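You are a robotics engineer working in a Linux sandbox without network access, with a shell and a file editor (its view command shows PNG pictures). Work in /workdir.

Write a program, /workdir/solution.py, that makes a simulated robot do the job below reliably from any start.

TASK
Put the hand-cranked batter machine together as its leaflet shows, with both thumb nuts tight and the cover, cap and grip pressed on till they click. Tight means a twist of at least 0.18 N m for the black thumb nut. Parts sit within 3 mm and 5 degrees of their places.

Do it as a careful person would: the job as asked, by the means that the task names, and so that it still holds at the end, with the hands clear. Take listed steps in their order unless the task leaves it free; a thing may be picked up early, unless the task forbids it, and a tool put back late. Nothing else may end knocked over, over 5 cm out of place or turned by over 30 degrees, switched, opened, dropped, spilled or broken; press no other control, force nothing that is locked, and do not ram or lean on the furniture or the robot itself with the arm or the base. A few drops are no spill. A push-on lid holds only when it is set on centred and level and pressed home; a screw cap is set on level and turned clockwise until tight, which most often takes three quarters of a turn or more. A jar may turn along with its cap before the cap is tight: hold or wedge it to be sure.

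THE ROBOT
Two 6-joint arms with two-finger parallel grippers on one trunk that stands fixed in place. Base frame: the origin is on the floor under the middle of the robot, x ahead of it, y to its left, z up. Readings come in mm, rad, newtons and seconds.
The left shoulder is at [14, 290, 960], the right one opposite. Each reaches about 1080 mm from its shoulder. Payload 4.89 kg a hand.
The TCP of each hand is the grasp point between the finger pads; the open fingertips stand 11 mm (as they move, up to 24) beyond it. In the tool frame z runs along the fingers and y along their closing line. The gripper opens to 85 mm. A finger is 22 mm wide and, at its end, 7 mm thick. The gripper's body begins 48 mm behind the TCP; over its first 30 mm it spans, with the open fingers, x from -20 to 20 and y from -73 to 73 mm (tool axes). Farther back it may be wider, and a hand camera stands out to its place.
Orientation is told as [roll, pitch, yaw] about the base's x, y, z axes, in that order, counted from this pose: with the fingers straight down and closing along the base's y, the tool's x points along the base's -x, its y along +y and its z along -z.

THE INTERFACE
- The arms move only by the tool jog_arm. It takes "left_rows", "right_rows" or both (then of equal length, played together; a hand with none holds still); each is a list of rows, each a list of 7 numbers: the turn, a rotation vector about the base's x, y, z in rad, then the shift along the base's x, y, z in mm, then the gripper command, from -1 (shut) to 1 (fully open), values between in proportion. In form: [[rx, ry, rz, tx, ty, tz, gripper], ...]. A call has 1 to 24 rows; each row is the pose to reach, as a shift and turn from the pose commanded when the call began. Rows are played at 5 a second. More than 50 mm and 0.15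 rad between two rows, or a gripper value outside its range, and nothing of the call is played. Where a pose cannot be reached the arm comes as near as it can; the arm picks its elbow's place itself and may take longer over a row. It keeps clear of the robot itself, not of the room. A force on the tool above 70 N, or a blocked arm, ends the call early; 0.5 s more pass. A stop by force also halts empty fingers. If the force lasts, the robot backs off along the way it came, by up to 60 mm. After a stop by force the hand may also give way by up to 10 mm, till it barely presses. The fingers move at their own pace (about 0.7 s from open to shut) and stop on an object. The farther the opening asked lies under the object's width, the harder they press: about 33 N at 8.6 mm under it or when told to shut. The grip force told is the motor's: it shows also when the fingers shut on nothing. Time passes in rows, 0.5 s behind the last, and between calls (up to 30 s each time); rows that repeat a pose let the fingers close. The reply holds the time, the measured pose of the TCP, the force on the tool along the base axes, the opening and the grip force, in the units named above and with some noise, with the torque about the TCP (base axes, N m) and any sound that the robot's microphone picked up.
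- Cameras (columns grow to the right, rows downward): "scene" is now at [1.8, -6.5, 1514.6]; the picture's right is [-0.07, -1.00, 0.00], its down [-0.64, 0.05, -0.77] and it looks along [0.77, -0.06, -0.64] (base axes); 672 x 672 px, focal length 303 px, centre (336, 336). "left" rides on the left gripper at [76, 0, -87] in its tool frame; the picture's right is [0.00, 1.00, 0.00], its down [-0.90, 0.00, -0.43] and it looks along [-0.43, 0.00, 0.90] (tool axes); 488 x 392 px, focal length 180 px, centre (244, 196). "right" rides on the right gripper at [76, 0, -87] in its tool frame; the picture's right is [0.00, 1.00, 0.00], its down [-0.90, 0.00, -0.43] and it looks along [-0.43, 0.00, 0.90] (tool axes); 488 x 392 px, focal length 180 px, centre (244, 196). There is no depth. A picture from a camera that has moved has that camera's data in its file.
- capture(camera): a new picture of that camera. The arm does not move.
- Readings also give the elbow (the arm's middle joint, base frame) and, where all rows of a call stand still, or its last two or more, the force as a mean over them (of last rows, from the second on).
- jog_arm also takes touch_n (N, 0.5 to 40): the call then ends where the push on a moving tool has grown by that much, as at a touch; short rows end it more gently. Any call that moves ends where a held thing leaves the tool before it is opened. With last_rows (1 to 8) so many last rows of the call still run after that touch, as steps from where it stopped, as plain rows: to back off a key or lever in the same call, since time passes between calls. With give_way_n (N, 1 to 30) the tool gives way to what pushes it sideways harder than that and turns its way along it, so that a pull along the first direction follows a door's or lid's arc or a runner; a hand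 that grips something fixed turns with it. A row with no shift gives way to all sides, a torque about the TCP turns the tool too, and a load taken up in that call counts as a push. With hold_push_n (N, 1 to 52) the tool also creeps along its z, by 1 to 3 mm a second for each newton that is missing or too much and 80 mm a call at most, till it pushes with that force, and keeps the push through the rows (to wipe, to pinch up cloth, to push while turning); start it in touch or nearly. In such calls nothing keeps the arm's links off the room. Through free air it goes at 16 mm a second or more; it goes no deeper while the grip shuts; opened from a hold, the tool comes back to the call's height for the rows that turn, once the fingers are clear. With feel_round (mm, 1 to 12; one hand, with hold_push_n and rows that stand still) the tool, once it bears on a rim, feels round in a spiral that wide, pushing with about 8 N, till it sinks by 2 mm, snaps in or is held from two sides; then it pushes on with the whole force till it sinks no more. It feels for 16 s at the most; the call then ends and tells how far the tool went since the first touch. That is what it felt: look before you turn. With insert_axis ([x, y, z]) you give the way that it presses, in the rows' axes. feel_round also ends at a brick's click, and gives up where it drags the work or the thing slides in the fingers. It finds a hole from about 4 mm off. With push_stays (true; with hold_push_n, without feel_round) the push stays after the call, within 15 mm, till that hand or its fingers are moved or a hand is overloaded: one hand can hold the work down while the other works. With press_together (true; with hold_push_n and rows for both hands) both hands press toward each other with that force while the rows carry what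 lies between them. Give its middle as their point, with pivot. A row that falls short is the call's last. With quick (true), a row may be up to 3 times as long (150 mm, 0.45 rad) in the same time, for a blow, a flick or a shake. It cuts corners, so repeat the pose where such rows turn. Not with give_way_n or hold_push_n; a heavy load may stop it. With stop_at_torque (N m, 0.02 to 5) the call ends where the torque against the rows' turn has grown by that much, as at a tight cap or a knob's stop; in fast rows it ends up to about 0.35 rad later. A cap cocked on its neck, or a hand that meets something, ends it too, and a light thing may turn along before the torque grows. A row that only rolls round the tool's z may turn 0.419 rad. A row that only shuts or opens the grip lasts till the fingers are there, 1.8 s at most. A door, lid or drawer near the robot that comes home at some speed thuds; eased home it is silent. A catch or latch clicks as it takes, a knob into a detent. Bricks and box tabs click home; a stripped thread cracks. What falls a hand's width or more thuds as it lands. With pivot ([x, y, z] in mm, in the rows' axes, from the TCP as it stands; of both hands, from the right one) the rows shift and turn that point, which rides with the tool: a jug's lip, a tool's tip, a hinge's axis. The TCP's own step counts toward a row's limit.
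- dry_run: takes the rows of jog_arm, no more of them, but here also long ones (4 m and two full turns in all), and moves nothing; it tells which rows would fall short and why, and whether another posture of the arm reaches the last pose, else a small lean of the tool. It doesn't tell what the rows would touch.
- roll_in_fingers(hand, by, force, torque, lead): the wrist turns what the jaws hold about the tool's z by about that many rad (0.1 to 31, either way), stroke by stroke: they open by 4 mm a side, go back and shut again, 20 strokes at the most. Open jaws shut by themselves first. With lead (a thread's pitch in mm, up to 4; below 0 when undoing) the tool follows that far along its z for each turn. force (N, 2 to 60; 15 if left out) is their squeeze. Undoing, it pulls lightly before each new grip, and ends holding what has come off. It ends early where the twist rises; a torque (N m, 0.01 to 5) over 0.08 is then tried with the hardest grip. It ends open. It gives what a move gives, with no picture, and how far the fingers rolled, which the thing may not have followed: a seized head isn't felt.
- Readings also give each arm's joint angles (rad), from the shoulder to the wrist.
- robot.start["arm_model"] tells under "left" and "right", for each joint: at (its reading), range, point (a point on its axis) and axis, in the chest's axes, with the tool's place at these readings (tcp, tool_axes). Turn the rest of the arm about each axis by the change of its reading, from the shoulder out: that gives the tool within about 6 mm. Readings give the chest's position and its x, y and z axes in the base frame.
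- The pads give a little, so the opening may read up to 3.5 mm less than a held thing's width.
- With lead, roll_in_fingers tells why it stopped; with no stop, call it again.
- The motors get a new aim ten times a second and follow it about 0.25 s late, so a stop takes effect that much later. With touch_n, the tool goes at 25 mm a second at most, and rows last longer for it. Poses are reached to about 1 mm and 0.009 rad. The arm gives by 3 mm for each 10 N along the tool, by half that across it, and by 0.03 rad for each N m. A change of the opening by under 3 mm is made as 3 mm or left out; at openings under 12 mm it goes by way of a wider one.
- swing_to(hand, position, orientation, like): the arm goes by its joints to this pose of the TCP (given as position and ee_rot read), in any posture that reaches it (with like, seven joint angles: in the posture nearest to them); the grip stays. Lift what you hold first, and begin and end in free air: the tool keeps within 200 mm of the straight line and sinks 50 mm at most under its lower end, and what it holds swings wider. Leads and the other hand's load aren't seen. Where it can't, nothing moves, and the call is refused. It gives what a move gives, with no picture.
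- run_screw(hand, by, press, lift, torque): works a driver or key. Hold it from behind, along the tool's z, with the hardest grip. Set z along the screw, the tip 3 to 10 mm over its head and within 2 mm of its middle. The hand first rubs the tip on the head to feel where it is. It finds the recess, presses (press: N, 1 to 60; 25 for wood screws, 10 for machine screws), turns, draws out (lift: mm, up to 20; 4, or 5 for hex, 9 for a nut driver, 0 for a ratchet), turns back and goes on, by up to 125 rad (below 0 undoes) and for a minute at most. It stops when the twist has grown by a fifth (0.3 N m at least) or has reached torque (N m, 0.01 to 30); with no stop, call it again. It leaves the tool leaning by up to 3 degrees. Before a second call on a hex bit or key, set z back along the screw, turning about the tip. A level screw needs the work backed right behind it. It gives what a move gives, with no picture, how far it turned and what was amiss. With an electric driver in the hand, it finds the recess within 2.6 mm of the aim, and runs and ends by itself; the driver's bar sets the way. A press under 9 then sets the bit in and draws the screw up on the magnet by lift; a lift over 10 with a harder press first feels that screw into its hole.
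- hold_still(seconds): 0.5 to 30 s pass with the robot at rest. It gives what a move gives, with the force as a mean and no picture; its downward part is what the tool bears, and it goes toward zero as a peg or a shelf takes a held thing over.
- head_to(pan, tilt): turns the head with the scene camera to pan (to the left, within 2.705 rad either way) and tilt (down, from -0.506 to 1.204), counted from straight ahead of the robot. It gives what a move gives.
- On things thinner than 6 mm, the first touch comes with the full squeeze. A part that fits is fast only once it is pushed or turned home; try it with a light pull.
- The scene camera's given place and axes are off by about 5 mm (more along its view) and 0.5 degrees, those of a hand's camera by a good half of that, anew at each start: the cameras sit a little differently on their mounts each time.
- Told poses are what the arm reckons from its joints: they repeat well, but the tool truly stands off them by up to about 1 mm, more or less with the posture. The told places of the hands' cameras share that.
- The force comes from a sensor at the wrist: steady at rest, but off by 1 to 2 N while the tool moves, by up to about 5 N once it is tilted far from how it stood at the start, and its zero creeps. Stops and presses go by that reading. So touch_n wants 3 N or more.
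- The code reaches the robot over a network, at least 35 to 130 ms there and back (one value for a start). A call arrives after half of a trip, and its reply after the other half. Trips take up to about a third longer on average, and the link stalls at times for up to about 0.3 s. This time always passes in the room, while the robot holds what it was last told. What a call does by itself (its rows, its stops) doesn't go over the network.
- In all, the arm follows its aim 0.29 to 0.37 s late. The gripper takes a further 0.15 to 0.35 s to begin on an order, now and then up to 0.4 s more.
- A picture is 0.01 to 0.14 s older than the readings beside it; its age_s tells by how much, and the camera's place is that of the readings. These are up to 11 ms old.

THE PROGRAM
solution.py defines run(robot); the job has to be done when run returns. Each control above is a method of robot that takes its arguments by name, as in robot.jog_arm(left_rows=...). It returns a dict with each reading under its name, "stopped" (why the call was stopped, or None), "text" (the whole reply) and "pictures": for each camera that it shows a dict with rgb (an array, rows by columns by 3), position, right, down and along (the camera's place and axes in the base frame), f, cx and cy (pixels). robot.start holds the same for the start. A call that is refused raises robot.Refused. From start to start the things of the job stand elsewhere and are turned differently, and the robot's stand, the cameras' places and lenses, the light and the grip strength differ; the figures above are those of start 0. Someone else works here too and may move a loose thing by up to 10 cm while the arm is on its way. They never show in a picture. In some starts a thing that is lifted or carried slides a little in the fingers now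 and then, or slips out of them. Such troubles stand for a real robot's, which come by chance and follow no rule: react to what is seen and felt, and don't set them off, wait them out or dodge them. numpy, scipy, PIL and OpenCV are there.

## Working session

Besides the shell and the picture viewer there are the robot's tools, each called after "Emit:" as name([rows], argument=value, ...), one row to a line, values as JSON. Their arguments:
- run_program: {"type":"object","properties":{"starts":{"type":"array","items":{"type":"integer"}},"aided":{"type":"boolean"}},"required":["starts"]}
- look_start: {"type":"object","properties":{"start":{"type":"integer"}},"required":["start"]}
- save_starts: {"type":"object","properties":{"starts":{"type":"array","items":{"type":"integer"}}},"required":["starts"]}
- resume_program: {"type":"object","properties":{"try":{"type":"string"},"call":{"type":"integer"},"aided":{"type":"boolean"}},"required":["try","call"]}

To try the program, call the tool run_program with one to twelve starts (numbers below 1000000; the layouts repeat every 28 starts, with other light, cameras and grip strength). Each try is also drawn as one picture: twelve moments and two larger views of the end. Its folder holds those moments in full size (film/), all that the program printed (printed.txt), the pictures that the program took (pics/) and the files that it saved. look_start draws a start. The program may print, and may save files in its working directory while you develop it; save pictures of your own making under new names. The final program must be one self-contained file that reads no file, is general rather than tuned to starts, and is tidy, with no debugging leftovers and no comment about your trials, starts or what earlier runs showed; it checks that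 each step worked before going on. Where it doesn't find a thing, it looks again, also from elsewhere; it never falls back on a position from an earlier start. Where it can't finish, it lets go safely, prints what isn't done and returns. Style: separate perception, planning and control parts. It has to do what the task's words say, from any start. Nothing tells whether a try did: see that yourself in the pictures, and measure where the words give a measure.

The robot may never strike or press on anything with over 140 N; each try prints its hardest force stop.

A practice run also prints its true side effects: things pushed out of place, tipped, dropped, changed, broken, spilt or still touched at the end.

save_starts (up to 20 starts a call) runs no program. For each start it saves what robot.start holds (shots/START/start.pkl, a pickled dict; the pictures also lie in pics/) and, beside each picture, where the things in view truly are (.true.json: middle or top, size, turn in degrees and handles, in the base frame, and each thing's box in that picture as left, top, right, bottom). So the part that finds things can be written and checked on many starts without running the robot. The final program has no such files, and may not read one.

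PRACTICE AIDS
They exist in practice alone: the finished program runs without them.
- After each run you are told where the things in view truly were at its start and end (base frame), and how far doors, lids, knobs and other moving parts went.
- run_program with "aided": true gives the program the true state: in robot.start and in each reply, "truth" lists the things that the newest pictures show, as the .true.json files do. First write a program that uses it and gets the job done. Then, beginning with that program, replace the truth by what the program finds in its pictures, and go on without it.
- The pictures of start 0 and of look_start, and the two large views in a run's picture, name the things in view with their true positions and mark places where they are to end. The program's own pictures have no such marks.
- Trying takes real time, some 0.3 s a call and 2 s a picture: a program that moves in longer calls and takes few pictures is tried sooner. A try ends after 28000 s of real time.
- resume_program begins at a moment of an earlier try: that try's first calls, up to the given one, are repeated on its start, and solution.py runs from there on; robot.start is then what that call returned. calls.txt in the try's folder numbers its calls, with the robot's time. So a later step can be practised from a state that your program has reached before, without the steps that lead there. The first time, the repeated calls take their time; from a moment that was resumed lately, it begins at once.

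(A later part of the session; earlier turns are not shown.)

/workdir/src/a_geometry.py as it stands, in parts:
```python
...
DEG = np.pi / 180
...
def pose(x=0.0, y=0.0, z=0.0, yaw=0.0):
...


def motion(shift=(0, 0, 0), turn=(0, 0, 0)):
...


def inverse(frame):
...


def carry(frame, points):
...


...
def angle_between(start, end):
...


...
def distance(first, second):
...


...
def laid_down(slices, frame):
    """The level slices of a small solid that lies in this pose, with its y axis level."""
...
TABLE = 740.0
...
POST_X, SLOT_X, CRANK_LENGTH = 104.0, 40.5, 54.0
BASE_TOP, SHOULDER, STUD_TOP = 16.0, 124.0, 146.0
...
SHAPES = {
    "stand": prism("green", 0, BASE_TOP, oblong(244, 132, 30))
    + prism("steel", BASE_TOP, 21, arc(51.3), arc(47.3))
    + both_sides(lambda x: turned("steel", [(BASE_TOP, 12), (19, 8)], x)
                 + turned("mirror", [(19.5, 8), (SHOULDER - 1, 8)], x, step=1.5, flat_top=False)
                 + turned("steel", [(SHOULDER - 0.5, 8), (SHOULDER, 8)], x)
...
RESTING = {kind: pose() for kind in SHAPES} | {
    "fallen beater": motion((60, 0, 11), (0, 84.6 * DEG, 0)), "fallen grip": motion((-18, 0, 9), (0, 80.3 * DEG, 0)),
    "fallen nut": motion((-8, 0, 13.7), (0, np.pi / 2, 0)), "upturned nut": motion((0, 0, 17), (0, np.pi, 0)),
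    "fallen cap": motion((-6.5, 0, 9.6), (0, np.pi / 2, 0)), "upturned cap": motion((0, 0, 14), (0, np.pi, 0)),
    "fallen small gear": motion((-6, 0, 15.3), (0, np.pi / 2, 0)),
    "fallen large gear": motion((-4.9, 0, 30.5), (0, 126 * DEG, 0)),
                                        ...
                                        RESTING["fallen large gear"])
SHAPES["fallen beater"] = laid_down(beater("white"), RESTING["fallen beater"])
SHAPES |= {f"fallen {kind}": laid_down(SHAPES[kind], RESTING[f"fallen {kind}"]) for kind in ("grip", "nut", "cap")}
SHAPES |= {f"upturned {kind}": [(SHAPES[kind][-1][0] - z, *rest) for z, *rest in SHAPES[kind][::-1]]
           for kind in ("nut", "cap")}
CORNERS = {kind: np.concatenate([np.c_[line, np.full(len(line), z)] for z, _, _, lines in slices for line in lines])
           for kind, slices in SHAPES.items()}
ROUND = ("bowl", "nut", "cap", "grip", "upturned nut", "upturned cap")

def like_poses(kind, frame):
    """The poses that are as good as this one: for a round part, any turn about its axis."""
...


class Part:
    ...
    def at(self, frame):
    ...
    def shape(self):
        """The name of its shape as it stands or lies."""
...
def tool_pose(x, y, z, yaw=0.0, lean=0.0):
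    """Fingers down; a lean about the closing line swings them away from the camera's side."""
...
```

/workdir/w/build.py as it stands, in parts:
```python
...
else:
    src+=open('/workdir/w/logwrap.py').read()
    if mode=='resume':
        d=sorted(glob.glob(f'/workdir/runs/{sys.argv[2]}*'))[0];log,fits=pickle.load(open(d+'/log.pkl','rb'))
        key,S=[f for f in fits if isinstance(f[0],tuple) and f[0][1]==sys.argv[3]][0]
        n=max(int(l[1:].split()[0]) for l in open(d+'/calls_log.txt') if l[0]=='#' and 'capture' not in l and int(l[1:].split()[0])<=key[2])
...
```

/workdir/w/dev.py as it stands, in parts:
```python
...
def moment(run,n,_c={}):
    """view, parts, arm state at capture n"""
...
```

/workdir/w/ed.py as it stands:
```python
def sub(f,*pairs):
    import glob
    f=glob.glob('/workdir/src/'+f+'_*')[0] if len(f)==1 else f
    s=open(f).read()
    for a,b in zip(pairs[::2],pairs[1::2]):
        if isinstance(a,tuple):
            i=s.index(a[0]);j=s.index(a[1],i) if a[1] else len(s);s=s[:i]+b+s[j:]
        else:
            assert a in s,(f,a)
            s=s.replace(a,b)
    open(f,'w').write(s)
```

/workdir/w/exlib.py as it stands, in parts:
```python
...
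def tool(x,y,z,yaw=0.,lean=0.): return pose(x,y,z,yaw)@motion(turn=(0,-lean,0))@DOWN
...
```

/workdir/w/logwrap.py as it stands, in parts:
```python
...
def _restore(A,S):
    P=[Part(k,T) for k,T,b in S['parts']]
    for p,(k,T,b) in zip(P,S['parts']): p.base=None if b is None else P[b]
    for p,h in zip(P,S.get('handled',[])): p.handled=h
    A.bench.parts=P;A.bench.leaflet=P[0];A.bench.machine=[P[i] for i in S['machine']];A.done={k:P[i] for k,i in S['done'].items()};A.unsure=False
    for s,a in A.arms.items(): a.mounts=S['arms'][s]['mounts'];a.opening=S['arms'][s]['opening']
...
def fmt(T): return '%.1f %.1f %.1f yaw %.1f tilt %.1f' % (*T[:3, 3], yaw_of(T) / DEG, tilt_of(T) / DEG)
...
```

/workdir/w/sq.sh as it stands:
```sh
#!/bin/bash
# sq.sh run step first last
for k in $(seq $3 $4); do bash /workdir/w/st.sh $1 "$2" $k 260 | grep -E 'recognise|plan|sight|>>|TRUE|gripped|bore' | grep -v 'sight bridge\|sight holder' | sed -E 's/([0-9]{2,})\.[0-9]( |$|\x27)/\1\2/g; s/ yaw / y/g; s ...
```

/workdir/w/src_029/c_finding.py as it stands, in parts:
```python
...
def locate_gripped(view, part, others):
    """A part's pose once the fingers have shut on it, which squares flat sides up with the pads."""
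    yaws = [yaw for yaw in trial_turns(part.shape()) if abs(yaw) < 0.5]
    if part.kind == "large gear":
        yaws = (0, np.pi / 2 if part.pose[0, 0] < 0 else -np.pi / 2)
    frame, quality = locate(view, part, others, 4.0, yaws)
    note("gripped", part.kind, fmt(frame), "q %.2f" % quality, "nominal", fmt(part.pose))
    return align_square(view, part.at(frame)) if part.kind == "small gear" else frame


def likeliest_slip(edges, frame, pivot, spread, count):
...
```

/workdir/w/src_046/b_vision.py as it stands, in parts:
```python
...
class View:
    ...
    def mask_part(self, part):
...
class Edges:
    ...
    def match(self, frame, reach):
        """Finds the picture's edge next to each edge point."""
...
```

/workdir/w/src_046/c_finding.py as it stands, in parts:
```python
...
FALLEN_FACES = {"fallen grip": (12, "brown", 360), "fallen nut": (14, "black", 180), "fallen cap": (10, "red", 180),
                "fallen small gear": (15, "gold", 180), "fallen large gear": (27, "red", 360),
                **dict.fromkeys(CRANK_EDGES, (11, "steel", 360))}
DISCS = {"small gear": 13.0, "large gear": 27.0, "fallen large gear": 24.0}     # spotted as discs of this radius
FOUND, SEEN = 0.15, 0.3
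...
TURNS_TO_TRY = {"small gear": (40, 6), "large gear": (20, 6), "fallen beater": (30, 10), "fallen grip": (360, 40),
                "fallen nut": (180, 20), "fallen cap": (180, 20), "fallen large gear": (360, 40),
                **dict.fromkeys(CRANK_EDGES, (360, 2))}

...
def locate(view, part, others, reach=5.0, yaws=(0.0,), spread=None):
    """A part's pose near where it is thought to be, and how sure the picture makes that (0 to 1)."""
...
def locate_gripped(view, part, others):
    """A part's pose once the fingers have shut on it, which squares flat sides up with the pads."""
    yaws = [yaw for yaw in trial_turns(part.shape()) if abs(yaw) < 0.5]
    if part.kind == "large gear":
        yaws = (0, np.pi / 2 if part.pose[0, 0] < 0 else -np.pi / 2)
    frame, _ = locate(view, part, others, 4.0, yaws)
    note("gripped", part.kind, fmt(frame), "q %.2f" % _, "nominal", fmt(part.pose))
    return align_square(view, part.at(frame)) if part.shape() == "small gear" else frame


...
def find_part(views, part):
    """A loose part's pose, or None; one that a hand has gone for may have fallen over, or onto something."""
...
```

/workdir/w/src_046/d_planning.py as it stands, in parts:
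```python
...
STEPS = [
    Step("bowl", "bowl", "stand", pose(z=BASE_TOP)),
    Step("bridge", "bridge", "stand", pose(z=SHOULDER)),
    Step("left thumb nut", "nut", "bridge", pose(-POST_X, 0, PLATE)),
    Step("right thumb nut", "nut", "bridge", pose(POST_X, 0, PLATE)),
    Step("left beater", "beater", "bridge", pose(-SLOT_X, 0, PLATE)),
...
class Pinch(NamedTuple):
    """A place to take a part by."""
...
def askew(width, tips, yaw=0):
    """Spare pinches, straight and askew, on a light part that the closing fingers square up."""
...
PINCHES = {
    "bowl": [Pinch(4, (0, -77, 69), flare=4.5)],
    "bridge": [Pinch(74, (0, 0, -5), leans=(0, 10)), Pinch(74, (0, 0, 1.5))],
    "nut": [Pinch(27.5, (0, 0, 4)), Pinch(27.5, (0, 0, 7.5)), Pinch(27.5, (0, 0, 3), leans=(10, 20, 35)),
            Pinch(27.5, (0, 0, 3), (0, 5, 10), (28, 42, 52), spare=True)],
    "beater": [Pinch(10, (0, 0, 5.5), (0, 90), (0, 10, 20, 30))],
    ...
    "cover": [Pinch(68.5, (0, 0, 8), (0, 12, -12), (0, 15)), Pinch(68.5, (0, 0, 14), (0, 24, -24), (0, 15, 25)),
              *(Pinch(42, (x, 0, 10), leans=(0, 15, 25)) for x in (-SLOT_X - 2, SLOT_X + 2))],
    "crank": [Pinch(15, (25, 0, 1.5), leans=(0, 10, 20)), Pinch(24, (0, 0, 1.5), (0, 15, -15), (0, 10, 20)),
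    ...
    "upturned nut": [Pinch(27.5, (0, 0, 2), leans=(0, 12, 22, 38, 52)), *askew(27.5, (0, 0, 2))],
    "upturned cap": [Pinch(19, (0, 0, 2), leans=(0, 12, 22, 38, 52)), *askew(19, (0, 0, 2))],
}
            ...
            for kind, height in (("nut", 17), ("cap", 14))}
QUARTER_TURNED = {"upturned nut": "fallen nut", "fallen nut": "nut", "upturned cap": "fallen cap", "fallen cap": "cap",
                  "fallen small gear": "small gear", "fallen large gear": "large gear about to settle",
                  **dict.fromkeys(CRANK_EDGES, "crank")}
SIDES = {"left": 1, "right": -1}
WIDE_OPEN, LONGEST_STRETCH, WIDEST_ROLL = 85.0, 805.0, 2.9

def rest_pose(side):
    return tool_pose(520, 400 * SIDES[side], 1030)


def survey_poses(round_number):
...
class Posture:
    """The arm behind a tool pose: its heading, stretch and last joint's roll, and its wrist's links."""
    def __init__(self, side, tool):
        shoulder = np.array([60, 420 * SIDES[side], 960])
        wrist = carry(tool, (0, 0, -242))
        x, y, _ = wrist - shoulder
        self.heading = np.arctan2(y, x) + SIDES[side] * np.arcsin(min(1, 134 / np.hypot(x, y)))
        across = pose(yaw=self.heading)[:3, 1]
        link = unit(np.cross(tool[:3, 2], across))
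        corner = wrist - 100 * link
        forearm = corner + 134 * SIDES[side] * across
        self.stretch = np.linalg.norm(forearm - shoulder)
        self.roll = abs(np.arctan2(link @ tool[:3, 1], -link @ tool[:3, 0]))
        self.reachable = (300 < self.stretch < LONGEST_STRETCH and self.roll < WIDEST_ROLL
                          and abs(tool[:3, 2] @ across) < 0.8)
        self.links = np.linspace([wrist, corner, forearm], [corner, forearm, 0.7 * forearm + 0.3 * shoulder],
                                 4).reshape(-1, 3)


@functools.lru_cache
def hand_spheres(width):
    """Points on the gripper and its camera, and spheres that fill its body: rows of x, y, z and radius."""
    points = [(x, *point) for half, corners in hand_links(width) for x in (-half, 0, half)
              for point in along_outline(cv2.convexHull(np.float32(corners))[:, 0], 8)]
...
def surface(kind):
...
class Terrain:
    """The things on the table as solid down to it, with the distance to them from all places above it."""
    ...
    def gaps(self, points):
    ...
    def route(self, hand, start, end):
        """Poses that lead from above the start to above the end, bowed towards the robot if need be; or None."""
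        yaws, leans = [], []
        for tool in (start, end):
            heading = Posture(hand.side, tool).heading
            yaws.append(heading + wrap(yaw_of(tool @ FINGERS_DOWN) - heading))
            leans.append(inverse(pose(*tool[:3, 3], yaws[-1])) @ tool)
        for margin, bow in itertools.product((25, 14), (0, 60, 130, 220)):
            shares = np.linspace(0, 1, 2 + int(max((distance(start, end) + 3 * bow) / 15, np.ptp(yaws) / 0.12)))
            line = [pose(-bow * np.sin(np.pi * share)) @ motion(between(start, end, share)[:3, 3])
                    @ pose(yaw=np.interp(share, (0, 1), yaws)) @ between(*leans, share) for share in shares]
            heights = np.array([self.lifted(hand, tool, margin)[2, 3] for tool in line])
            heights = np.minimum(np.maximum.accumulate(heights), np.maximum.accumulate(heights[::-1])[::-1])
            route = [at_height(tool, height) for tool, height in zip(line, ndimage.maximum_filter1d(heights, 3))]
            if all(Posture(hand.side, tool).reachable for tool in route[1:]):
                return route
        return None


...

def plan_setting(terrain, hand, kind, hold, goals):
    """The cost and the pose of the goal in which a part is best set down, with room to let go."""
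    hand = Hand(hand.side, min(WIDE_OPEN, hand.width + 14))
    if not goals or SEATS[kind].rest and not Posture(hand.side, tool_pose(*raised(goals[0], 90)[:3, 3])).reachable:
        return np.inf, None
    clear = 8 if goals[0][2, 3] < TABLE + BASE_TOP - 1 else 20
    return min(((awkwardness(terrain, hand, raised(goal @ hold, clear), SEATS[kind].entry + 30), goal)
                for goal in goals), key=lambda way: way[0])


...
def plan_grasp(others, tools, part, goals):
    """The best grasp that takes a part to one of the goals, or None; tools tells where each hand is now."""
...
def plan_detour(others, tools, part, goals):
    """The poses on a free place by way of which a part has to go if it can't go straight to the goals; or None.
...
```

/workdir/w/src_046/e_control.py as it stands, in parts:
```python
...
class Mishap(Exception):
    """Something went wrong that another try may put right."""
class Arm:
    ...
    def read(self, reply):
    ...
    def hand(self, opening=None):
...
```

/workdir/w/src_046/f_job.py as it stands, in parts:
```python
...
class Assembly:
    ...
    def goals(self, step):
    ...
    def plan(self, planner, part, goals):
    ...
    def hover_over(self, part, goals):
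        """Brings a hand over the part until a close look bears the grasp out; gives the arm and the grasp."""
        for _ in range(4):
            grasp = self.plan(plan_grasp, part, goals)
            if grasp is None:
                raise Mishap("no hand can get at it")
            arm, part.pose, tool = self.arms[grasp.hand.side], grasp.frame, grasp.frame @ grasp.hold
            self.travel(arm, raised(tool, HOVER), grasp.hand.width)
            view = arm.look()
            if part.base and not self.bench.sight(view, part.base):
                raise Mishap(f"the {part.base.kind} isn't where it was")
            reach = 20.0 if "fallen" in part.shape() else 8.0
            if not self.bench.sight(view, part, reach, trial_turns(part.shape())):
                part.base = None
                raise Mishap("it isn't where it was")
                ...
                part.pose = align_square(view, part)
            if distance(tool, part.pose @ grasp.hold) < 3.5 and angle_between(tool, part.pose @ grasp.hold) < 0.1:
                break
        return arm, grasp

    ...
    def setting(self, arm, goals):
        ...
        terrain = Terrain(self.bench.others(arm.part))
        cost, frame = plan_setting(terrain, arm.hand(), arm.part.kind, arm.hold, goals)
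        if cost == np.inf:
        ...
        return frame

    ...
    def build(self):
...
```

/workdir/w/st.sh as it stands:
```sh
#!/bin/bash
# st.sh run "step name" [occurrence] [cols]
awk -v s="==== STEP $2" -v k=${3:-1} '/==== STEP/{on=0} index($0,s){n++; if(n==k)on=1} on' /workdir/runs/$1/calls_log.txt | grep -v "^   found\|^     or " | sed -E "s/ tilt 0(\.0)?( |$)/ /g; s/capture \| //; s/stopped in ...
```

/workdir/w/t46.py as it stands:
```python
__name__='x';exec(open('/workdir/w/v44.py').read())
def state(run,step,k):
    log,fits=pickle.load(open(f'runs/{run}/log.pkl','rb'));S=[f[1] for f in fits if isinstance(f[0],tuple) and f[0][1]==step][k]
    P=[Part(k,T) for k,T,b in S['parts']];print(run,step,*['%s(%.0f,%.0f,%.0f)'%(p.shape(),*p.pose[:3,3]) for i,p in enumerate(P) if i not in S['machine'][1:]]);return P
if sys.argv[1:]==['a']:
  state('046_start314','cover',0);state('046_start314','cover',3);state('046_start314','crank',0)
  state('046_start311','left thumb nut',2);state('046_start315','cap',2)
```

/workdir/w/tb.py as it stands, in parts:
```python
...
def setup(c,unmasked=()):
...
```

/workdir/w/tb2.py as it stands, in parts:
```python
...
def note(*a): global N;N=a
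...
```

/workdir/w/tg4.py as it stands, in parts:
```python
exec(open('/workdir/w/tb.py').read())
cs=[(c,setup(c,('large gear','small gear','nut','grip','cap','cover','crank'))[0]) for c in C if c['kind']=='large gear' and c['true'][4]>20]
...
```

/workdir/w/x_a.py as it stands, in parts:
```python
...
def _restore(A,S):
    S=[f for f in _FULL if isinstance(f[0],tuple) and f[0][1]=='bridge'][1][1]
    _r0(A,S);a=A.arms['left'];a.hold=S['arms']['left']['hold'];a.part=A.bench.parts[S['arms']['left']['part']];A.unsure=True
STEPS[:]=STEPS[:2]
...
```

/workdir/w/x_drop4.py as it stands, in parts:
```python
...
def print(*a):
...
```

```bash
cd /workdir && cat > /tmp/e7.py <<'EOF'
exec(open('w/ed.py').read())
sub('a','''    "fallen small gear": motion((-6''','''    "half fallen grip": motion((-16.4, 0, 31), (0, 139 * DEG, 0)), "upturned grip": motion((0, 0, 36), (0, np.pi, 0)),
    "fallen small gear": motion((-6''',
'''SHAPES["fallen beater"] =''','''SHAPES["half fallen grip"] = laid_down(SHAPES["grip"], RESTING["half fallen grip"])
SHAPES["fallen beater"] =''',
'''           for kind in ("nut", "cap")}''','''           for kind in ("grip", "nut", "cap")}''',
'"upturned nut", "upturned cap")','"upturned nut", "upturned cap", "upturned grip")')
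sub('c','''"fallen large gear": (27, "red", 360),
''','''"fallen large gear": (27, "red", 360),
                "half fallen grip": (15, "brown", 360), "upturned grip": (14, "brown", 0),
''',
'''"fallen large gear": (360, 40),
                **dict''','''"fallen large gear": (360, 40),
                "half fallen grip": (360, 40), **dict''')
sub('d','''    "upturned cap": [Pinch''','''    "upturned grip": [Pinch(25, (0, 0, 2), leans=(0, 12, 22, 38, 52)), *askew(25, (0, 0, 2))],
    "upturned cap": [Pinch''',
'''QUARTER_TURNED = {''','''PINCHES["half fallen grip"] = PINCHES["upturned grip"]
QUARTER_TURNED = {''',
'''about to settle",
''','''about to settle",
                  "upturned grip": "fallen grip", "half fallen grip": "fallen grip",
''',
('''        self.reachable = (300''','''

@functools.lru_cache
def hand_spheres'''),
'''        self.links = np.linspace([wrist, corner, forearm], [corner, forearm, 0.7 * forearm + 0.3 * shoulder],
                                 4).reshape(-1, 3)
        from_resting_hand = np.minimum(np.r_[self.links, [tool[:3, 3]]] - REST_PLACE * (1, -SIDES[side], 1),
                                       (np.inf, np.inf, 0))
        self.reachable = (300 < self.stretch < LONGEST_STRETCH and self.roll < WIDEST_ROLL
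                          and abs(tool[:3, 2] @ across) < 0.8 and np.linalg.norm(from_resting_hand, axis=1).min() > 150)
''',
'''

def rest_pose(side):
    return tool_pose(520, 400 * SIDES[side], 1030)''','''REST_PLACE = np.array([520.0, 400.0, 1030.0])


def rest_pose(side):
    return tool_pose(*REST_PLACE * (1, SIDES[side], 1))''',
'''            if all(Posture(hand.side, tool).reachable for tool in route[1:]):
                return route''','''            in_reach = [Posture(hand.side, tool).reachable for tool in route[1:]]
            if in_reach[-1] and in_reach == sorted(in_reach):      # it may start out of bounds, but never leaves them
                return route''')
sub('f','''            if distance(tool, part.pose @ grasp.hold) < 3.5 and angle_between(tool, part.pose @ grasp.hold) < 0.1:
                break
        return arm, grasp''','''            change = max(distance(tool, part.pose @ grasp.hold), 35 * angle_between(tool, part.pose @ grasp.hold))
            if change < leeway:
                return arm, grasp
        raise Mishap("the looks don't agree on how it lies")''',
'''        for _ in range(4):
            grasp = self.plan(plan_grasp''','''        for leeway in (3.5, 3.5, 5, 8):
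            grasp = self.plan(plan_grasp''',
'''        cost, frame = plan_setting(terrain, arm.hand(), arm.part.kind, arm.hold, goals)''','''        cost, frame = plan_setting(terrain, arm.hand(), arm.part.kind, arm.hold, goals, leeway=2.5)''')
sub('d','def plan_setting(terrain, hand, kind, hold, goals):','def plan_setting(terrain, hand, kind, hold, goals, leeway=0.0):',
'clear = 8 if goals[0][2, 3] < TABLE + BASE_TOP - 1 else 20','clear = leeway + (8 if goals[0][2, 3] < TABLE + BASE_TOP - 1 else 20)')
EOF
python /tmp/e7.py; awk 'length>120 && !/note\(/' src/*.py; python w/cases44.py 046; cat > w/tg5.py <<'EOF'
exec(open('/workdir/w/tb.py').read())
def show(views,b,c):
    N=[];global note;note=lambda *a:N.append(a)
    F=find_part(views,b);return ' '.join(re.sub(r'\| (\w)\S* +.*tilt \S+ (\S+) (\S+)',lambda m:m[1]+'%.2f'%(float(m[2])*float(m[3])),x) for x in N[0][2:])+' -> '+(b.at(F).shape()[:4]+' %.0f'%np.linalg.norm(carry(F,(0,0,18))-c['true'][:3]) if F is not None else 'None')
for c in sorted([c for c in C if c['kind']=='grip' and c['true'][2]>700],key=lambda c:c['true'][4])[int(sys.argv[1])::3]:
    views,P=setup(c,('grip','cap','cover','crank'));b=[p for p in P if p.kind=='grip'][0];b.handled=True
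    out=show(views,b,c)
    if c['run']>'044':
        L=open('runs/%s/calls_log.txt'%c['run']).read();m=[x for x in re.finditer(r'#(\d+) capture[^#]*recognise [a-z ]*grip',L)]
        if m:
            v,Q,a=moment(c['run'],int(m[0][1]));moment.__defaults__[0].clear()
            for q in Q:
                if q.kind!='grip':v.mask_part(q)
            out+=' || '+show([v],b,c)
    print('%3d'%c['true'][4],c['run'][:3],c['run'][9:],out,flush=True)
EOF
for k in 0 1 2; do timeout 550 python w/tg5.py $k > /tmp/tg5_$k.txt & done; wait; cat /tmp/tg5_*.txt | sort -n
echo; python - <<'EOF'
import glob,re,collections
R=collections.Counter()
for f in glob.glob('/workdir/runs/0[23][0579]_*/calls_log.txt')+glob.glob('/workdir/runs/04[456]_*/calls_log.txt'):
    if f[14:17]<'027':continue
    n=0;k=None
    for l in open(f):
        m=re.match(r'   plan ([a-z ]+) \(',l)
        if m:k=m[1].split()[-1]
        if k and re.match(r'   sight [a-z ]*'+k,l):n+=1
        if l.startswith('   gripped'):
            if n>=3:R[l.split()[1],n]+=1
        if l.startswith(('   gripped','>>','   ====','   goal')):n=0
print(sorted(R.items()))
EOF
```

```text
66
  0 023 33 g0.69 g0.27 f0.12 h0.28 u0.42 -> grip 0
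  0 044 303 g0.75 g0.23 f0.11 h0.22 u0.35 -> grip 0 || g0.86 g0.05 f0.07 h0.14 u0.13 -> grip 1
  0 044 308 g0.81 g0.32 f0.11 h0.29 u0.43 -> grip 1 || g0.88 g0.05 f0.09 h0.10 u0.12 -> grip 1
  0 045 314 g0.73 g0.27 f0.09 h0.27 u0.32 -> grip 1 || g0.87 f0.07 h0.10 u0.11 -> grip 0
  0 046 321 g0.64 g0.29 f0.12 h0.30 u0.31 -> grip 1 || g0.85 f0.08 h0.10 u0.09 -> grip 1
 80 023 35 g0.15 g0.09 f0.72 h0.35 u0.32 -> fall 0
 80 023 36 g0.13 g0.09 f0.48 h0.29 u0.20 -> fall 1
 80 023 39 g0.15 g0.08 f0.65 h0.36 u0.23 -> fall 1
 80 023 40 g0.17 g0.07 f0.61 h0.41 u0.27 -> fall 2
 80 023 41 g0.11 g0.10 f0.66 h0.28 u0.19 -> fall 2
 80 044 300 g0.13 g0.10 f0.54 h0.23 u0.20 -> fall 1 || g0.12 g0.06 f0.61 h0.23 u0.14 -> fall 1
 80 044 302 g0.18 g0.18 f0.71 h0.44 u0.34 -> fall 1 || g0.10 f0.64 h0.23 u0.11 -> fall 1
 80 044 304 g0.20 g0.16 f0.70 h0.50 u0.23 -> fall 1 || g0.78 g0.04 f0.12 h0.14 u0.13 -> grip 97
 80 044 305 g0.14 g0.12 f0.63 h0.38 u0.24 -> fall 0 || g0.09 g0.06 f0.58 h0.15 u0.14 -> fall 0
 80 045 310 g0.15 g0.08 f0.62 h0.34 u0.27 -> fall 1 || g0.08 f0.50 h0.21 u0.12 -> fall 0
 80 045 316 g0.13 g0.08 f0.64 h0.25 u0.23 -> fall 1 || g0.06 f0.63 h0.22 u0.15 -> fall 1
 80 045 319 g0.22 g0.13 f0.71 h0.41 u0.27 -> fall 0 || g0.09 f0.57 h0.23 u0.13 -> fall 1
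 80 046 315 g0.19 g0.14 f0.62 h0.29 u0.15 -> fall 1 || g0.90 g0.06 f0.06 h0.09 u0.11 -> grip 21
 80 046 318 g0.18 g0.10 f0.71 h0.35 u0.22 -> fall 2 || g0.08 g0.06 f0.61 h0.19 u0.19 -> fall 1
139 044 301 g0.18 g0.15 f0.31 h0.50 u0.20 -> half 1 || g0.15 g0.05 f0.36 h0.54 u0.27 -> half 1
139 046 319 g0.25 g0.12 f0.39 h0.55 u0.18 -> half 1 || g0.15 g0.05 f0.35 h0.59 u0.27 -> half 1
180 044 309 g0.28 g0.09 f0.22 h0.22 u0.49 -> uptu 1 || g0.84 g0.07 f0.10 h0.12 u0.10 -> grip 52
180 045 317 g0.31 g0.09 f0.17 h0.28 u0.53 -> uptu 1 || f0.17 h0.27 u0.38 -> uptu 1
180 046 314 g0.16 g0.05 f0.28 h0.20 u0.55 -> uptu 1 || h0.08 u0.42 -> uptu 1

[(('beater', 3), 1), (('beater', 4), 1), (('cap', 3), 3), (('crank', 3), 1), (('grip', 3), 1), (('grip', 4), 1), (('large', 3), 4)]
```

```bash
cd /workdir; cat w/mc.py; nproc
```

```text
exec(open('/workdir/w/dev.py').read())
note=lambda *a:None
LY=pickle.load(open('/workdir/w/layouts.pkl','rb'))
MIX={'nut':{'nut':.5,'fallen nut':.3,'upturned nut':.2},'cap':{'cap':.4,'fallen cap':.3,'upturned cap':.3},'grip':{'grip':.15,'fallen grip':.85},
 'small gear':{'small gear':.85,'fallen small gear':.15},'large gear':{'large gear':1},'cover':{'cover':1},'crank':{'crank':.8,'fallen crank':.1,'other way fallen crank':.1},'beater':{'fallen beater':1}}
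def scene(seed):
    rng=np.random.default_rng(seed);th,L=LY[int(rng.integers(28))];P=true_parts(th);n=int(rng.integers(2,13))
    if any(sum(p.kind==k for p in P)<c for k,c in (('nut',2),('beater',2),('small gear',2),('large gear',1),('cover',1),('crank',1),('grip',1),('bridge',1),('bowl',1))):return
    bs=[p for p in P if p.kind=='beater']
    if not any(p.kind=='holder' for p in P):P.append(Part('holder',at_height(between(bs[0].pose,bs[1].pose,.5),740)))
    if not any(p.kind=='cap' for p in P):P.append(Part('cap',pose(905,-110,740)))
    P+=[Part('rest',at_height([p for p in P if p.kind=='bridge'][0].pose,740)),Part('leaflet',L)]
    done={'stand':[p for p in P if p.kind=='stand'][0]}
    for s in STEPS[:n+1]:
        goal=done[s.base].pose@s.offset;part=min([p for p in P if p.kind==s.kind and p not in done.values()],key=lambda p:distance(p.pose,goal))
        home=part.pose;part.pose=goal;done[s.name]=part
    others=[p for p in P if p is not part];shape=str(rng.choice(list(MIX[s.kind]),p=list(MIX[s.kind].values())))
    low=Terrain([p for p in others if p.pose[2,3]<745]);T=Terrain(others)
    for _ in range(50):
        d=unit((goal-home)[:2,3]);far,sd={'beater':(130,40),'grip':(70,35),'cap':(60,28)}.get(s.kind,(70,15))
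        xy=home[:2,3]+d*rng.uniform(0,far)+rng.normal(0,sd,2)
        yaw=yaw_of(home)+rng.normal(0,.3) if shape in('cover','crank','large gear') else rng.uniform(0,6.28)
        for z,TT in ((740,low),(756,T)):
            f=pose(*xy,z,yaw);pts=carry(f,surface(shape))
            if TT.gaps(pts+[0,0,2.5*(z>740)]).min()>0 and (z==740 or np.all(np.abs((inverse(done['stand'].pose)@f)[:2,3])<[116,60])):
                part.pose=f@RESTING[shape];return others,part,like_poses(s.kind,goal),(inverse(done['stand'].pose)@f)
if __name__=='__main__':
    seeds=range(int(sys.argv[1]),int(sys.argv[2])) if sys.argv[1].isdigit() else [int(l.split()[0]) for l in open(sys.argv[1]) if 'FAIL' in l][int(sys.argv[2])::2]
    tools={s:rest_pose(s) for s in SIDES}
    for seed in seeds:
        S=scene(seed)
        if not S:continue
        others,part,goals,rel=S;t=time.time();d=plan_detour(others,tools,part,goals);g=not d or plan_grasp(others,tools,part,d)
        print(seed,part.shape().replace(' ','_'),'ok' if g else 'FAIL','rel %.0f %.0f %.0f y%.0f'%(*rel[:3,3],yaw_of(rel)/DEG),'abs %.0f %.0f'%tuple(part.pose[:2,3]),'%.0fs'%(time.time()-t),flush=True)
2
```

```bash
cd /workdir && python - <<'EOF'
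s=open('w/mc.py').read()
s=s.replace('rng.integers(2,13)','rng.integers(0,13)')
i=s.index("    others=[p for p in P if p is not part];shape");j=s.index("if __name__")
s=s[:i]+'''    others=[p for p in P if p is not part];part.pose=home;mv=[part]
    if s.kind=='beater':
        part.base=[p for p in P if p.kind=='holder'][0];mv=[part.base,part]+[p for p in bs if p not in done.values()]
    T=Terrain([p for p in P if p not in mv and not(s.kind=='bridge' and p.kind=='rest')])
    for _ in range(50):
        a=rng.uniform(0,6.28);r=rng.uniform(40,100)*(.3 if s.kind=='bridge' else 1);f=pose(r*np.cos(a),r*np.sin(a))@mv[0].pose@pose(yaw=rng.normal(0,.2))
        pts=carry(f,surface(mv[0].kind))
        if T.gaps(pts).min()>6 and pts[:,0].min()>560:
            D=f@inverse(mv[0].pose)
            for p in mv:p.pose=D@p.pose
            return others,part,like_poses(s.kind,goal),(inverse(done['stand'].pose)@f)
'''+s[j:]
s=s.replace("g=not d or plan_grasp(others,tools,part,d)","g=plan_grasp(others,tools,part,d or goals)").replace("'ok' if g","('detour' if d else 'ok') if g")
open('w/mc2.py','w').write(s)
EOF
(timeout 560 python w/mc2.py 0 400 > /tmp/m0.txt & timeout 560 python w/mc2.py 400 800 > /tmp/m1.txt; wait); cat /tmp/m0.txt /tmp/m1.txt > w/mc2.txt; awk '{print $2,$3}' w/mc2.txt | sort | uniq -c | tr '\n' ';' | sed 's/  */ /g'; echo; grep -v ' ok ' w/mc2.txt
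```

```text
 1 beater FAIL; 48 beater ok; 34 bowl ok; 25 bridge ok; 2 cap FAIL; 35 cap ok; 38 cover ok; 41 crank ok; 42 grip ok; 40 large_gear ok; 1 nut detour; 62 nut ok; 2 small_gear detour; 69 small_gear ok;
189 small_gear detour rel 144 9 0 y8 abs 793 -166 6s
190 small_gear detour rel 141 11 0 y17 abs 791 -175 6s
453 nut detour rel -53 -90 0 y-7 abs 694 30 4s
462 cap FAIL rel 50 90 0 y-2 abs 848 -86 26s
528 cap FAIL rel 7 107 0 y-16 abs 897 -23 10s
550 beater FAIL rel 396 132 0 y-28 abs 1067 -346 10s
```

```bash
cd /workdir && cat > /tmp/e8.py <<'EOF'
exec(open('w/ed.py').read())
sub('d','''for x in (-SLOT_X - 2, SLOT_X + 2))],''','''for x in (-SLOT_X - 2, SLOT_X + 2)),
              *askew(68.5, (0, 0, 12)), *askew(42, (-SLOT_X - 2, 0, 12)), *askew(42, (SLOT_X + 2, 0, 12))],''')
sub('/workdir/w/build.py',"f[0][1]==sys.argv[3]][0]","f[0][1]==sys.argv[3]][int(sys.argv[4])-1]")
sub('/workdir/w/logwrap.py',"A.unsure=False","A.unsure=True")
EOF
python /tmp/e8.py; cat > /tmp/t.py <<'EOF'
exec(open('/workdir/w/t46.py').read())
P=state('046_start314','cover',3);b=[p for p in P if p.kind=='cover'][0];O=[p for p in P if p is not b]
print(len(plan_detour(O,{s:rest_pose(s) for s in SIDES},b,[[p for p in P if p.kind=='bridge'][0].pose@STEPS[9].offset]) or []))
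EOF
python /tmp/t.py | tail -2; python w/build.py resume 045_start315 "large gear" 2
```

```text
plan cover ('right', 56) 960.98 -156.45 777.49 yaw -103.87 tilt 30.00 room 8 cost 25.4 set 635.27 -391.55 777.49 yaw -5.00 tilt 30.00
24
resume runs/045_start315 call 432
```

Emit:
resume_program(try="045_start315", call=432, aided=true)

```text
start 315: the program ran to its end; ended at 1360 s after 152 calls; force stops 0; side effects: none; picture: runs/047_start315/film.png
truly, at the start (base frame, mm): batter machine stand middle [806.0, -52.0, 813.0], turned -92.0 degrees; enamel batter bowl middle [680.0, 216.0, 786.0], turned -88.0 degrees; gear bridge middle [877.0, 276.0, 762.0], turned -86.0 degrees; paddle beater middle [919.0, -241.0, 809.0], turned -103.0 degrees; small gear middle [665.0, -203.0, 746.0], turned -106.0 degrees; paddle beater middle [901.0, -321.0, 809.0], turned -103.0 degrees; small gear middle [721.0, -228.0, 746.0], turned -88.0 degrees; large gear middle [675.0, -348.0, 764.0], turned -100.0 degrees; crank arm middle [701.0, 24.0, 755.0], turned -95.0 degrees; black thumb nut middle [690.0, -117.0, 748.0], turned -93.0 degrees; black thumb nut middle [622.0, -6.0, 748.0], turned -91.0 degrees; gear cover middle [765.0, -331.0, 754.0], turned -88.0 degrees; red hub cap middle [812.0, -238.0, 747.0], turned -118.0 degrees; wooden crank grip middle [627.0, -122.0, 758.0], turned -76.0 degrees; drying rest middle [877.0, 276.0, 746.0], turned -86.0 degrees
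truly, at the end (base frame, mm): batter machine stand middle [806.0, -52.0, 813.0], turned -92.0 degrees; enamel batter bowl middle [806.0, -51.0, 802.0], turned -58.0 degrees; gear bridge middle [807.0, -52.0, 874.0], turned -92.0 degrees; paddle beater middle [809.0, -12.0, 839.0], turned 88.0 degrees; small gear middle [805.0, -93.0, 883.0], turned -92.0 degrees; paddle beater middle [805.0, -92.0, 839.0], turned 86.0 degrees; small gear middle [809.0, -11.0, 883.0], turned 88.0 degrees; large gear middle [807.0, -53.0, 899.0], turned -92.0 degrees; crank arm middle [805.0, -79.0, 918.0], turned -92.0 degrees; black thumb nut middle [802.0, -156.0, 882.0], turned -127.0 degrees; black thumb nut middle [810.0, 52.0, 882.0], turned -55.0 degrees; gear cover middle [807.0, -52.0, 888.0], turned -92.0 degrees; red hub cap middle [806.0, -53.0, 922.0], turned -134.0 degrees; wooden crank grip middle [804.0, -108.0, 930.0], turned -78.0 degrees
The batter machine is together.
```

```bash
cd /workdir; bash w/sq.sh 047_start315 "large gear" 1 3 | head -20; python w/build.py resume 046_start319 "grip" 2
```

```text
#436	TRUE 698,-224 z713 y122 t126
 recognise fallen large gear 699 -241 770 y-83 t126 -> False
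 plan fallen large gear ('right', 82.5) 699 -235 779 y-83 t39 room 25 cost 6.7 set 700 196 762 y-90 t52
 sight large gear 699 -242 770 y-85 t126 q 0.47 moved 0.5
 gripped large gear 699 -242 770 y-85 t125 q 0.07 
 plan large gear ('left', 34) 702 205 796 y-0.0 t10 room 105 cost 3.0 set 804 -52 930 y178 t10
#466	TRUE 701,197 z740 y-108 
 sight large gear 701 196 740 y92 q 0.66 moved 8.4
 plan large gear ('left', 34) 699 197 796 y-17 t10 room 111 cost 1.3 set 804 -52 930 y-2.0 t10
 sight large gear 701 196 740 y-107 q 0.71 moved 0.1
 gripped large gear 701 196 740 y-107 q 0.71 
#475	TRUE 812,-52 z922 y-92 
#479	TRUE 807,-52 z874 y-92 
#482	TRUE 806,-52 z874 y-92 
resume runs/046_start319 call 829
```

```bash
cd /workdir && cat runs/03[059]_*/calls_log.txt runs/04[456]_*/calls_log.txt | grep "^   gripped" | sed -E 's/^ +gripped ([a-z ]+) [0-9].* q ([0-9.]+) .*/\2 \1/' | sort -n | head -12 | tr '\n' ';'
```

```text
0.00 beater;0.00 crank;0.00 nut;0.13 grip;0.15 beater;0.27 grip;0.30 nut;0.33 nut;0.34 bridge;0.35 beater;0.35 beater;0.35 bridge;cat: 'runs/03[059]_*/calls_log.txt': No such file or directory
```

Emit:
resume_program(try="046_start319", call=829, aided=true)

```text
start 319: the program ran to its end; ended at 2224 s after 58 calls; force stops 0; side effects: none; picture: runs/048_start319/film.png
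truly, at the start (base frame, mm): batter machine stand middle [782.0, -22.0, 813.0], turned -89.0 degrees; enamel batter bowl middle [699.0, 274.0, 786.0], turned -77.0 degrees; gear bridge middle [926.0, 110.0, 762.0], turned -82.0 degrees; paddle beater middle [922.0, -321.0, 809.0], turned -62.0 degrees; small gear middle [634.0, -210.0, 746.0], turned -87.0 degrees; paddle beater middle [960.0, -392.0, 809.0], turned -62.0 degrees; small gear middle [742.0, -185.0, 746.0], turned -84.0 degrees; large gear middle [654.0, -319.0, 764.0], turned -120.0 degrees; crank arm middle [659.0, 68.0, 755.0], turned -111.0 degrees; black thumb nut middle [652.0, -9.0, 748.0], turned -121.0 degrees; black thumb nut middle [667.0, -69.0, 748.0], turned -97.0 degrees; gear cover middle [760.0, -334.0, 754.0], turned -85.0 degrees; wooden crank grip middle [684.0, -215.0, 758.0], turned -114.0 degrees; beater holder middle [941.0, -357.0, 792.0], turned -62.0 degrees; drying rest middle [926.0, 110.0, 746.0], turned -82.0 degrees
truly, at the end (base frame, mm): batter machine stand middle [782.0, -22.0, 813.0], turned -89.0 degrees; enamel batter bowl middle [781.0, -23.0, 802.0], turned -123.0 degrees; gear bridge middle [782.0, -22.0, 874.0], turned -89.0 degrees; paddle beater middle [782.0, 18.0, 839.0], turned 90.0 degrees; small gear middle [783.0, -63.0, 883.0], turned -89.0 degrees; paddle beater middle [783.0, -63.0, 839.0], turned 91.0 degrees; small gear middle [782.0, 18.0, 883.0], turned 90.0 degrees; large gear middle [782.0, -23.0, 899.0], turned -89.0 degrees; crank arm middle [783.0, -49.0, 918.0], turned -89.0 degrees; black thumb nut middle [781.0, 82.0, 882.0], turned 106.0 degrees; black thumb nut middle [783.0, -126.0, 882.0], turned -99.0 degrees; gear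 cover middle [782.0, -22.0, 888.0], turned -90.0 degrees; red hub cap middle [782.0, -23.0, 922.0], turned -97.0 degrees; wooden crank grip middle [783.0, -78.0, 930.0], turned -173.0 degrees
The batter machine is together.
```

```bash
cd /workdir && cat > /tmp/e9.py <<'EOF'
exec(open('w/ed.py').read())
sub('c','''    frame, _ = locate(view, part, others, 4.0, yaws)
    note("gripped", part.kind, fmt(frame), "q %.2f" % _, "nominal", fmt(part.pose))
''','''    frame, quality = locate(view, part, others, 4.0, yaws)
    note("gripped", part.kind, fmt(frame), "q %.2f" % quality, "nominal", fmt(part.pose))
    if quality < FOUND:
        return part.pose
''')
EOF
python /tmp/e9.py; rm -rf w/src_049; cp -r src w/src_049; python w/build.py dev w/x_drop4.py
```

```text
(no output)
```

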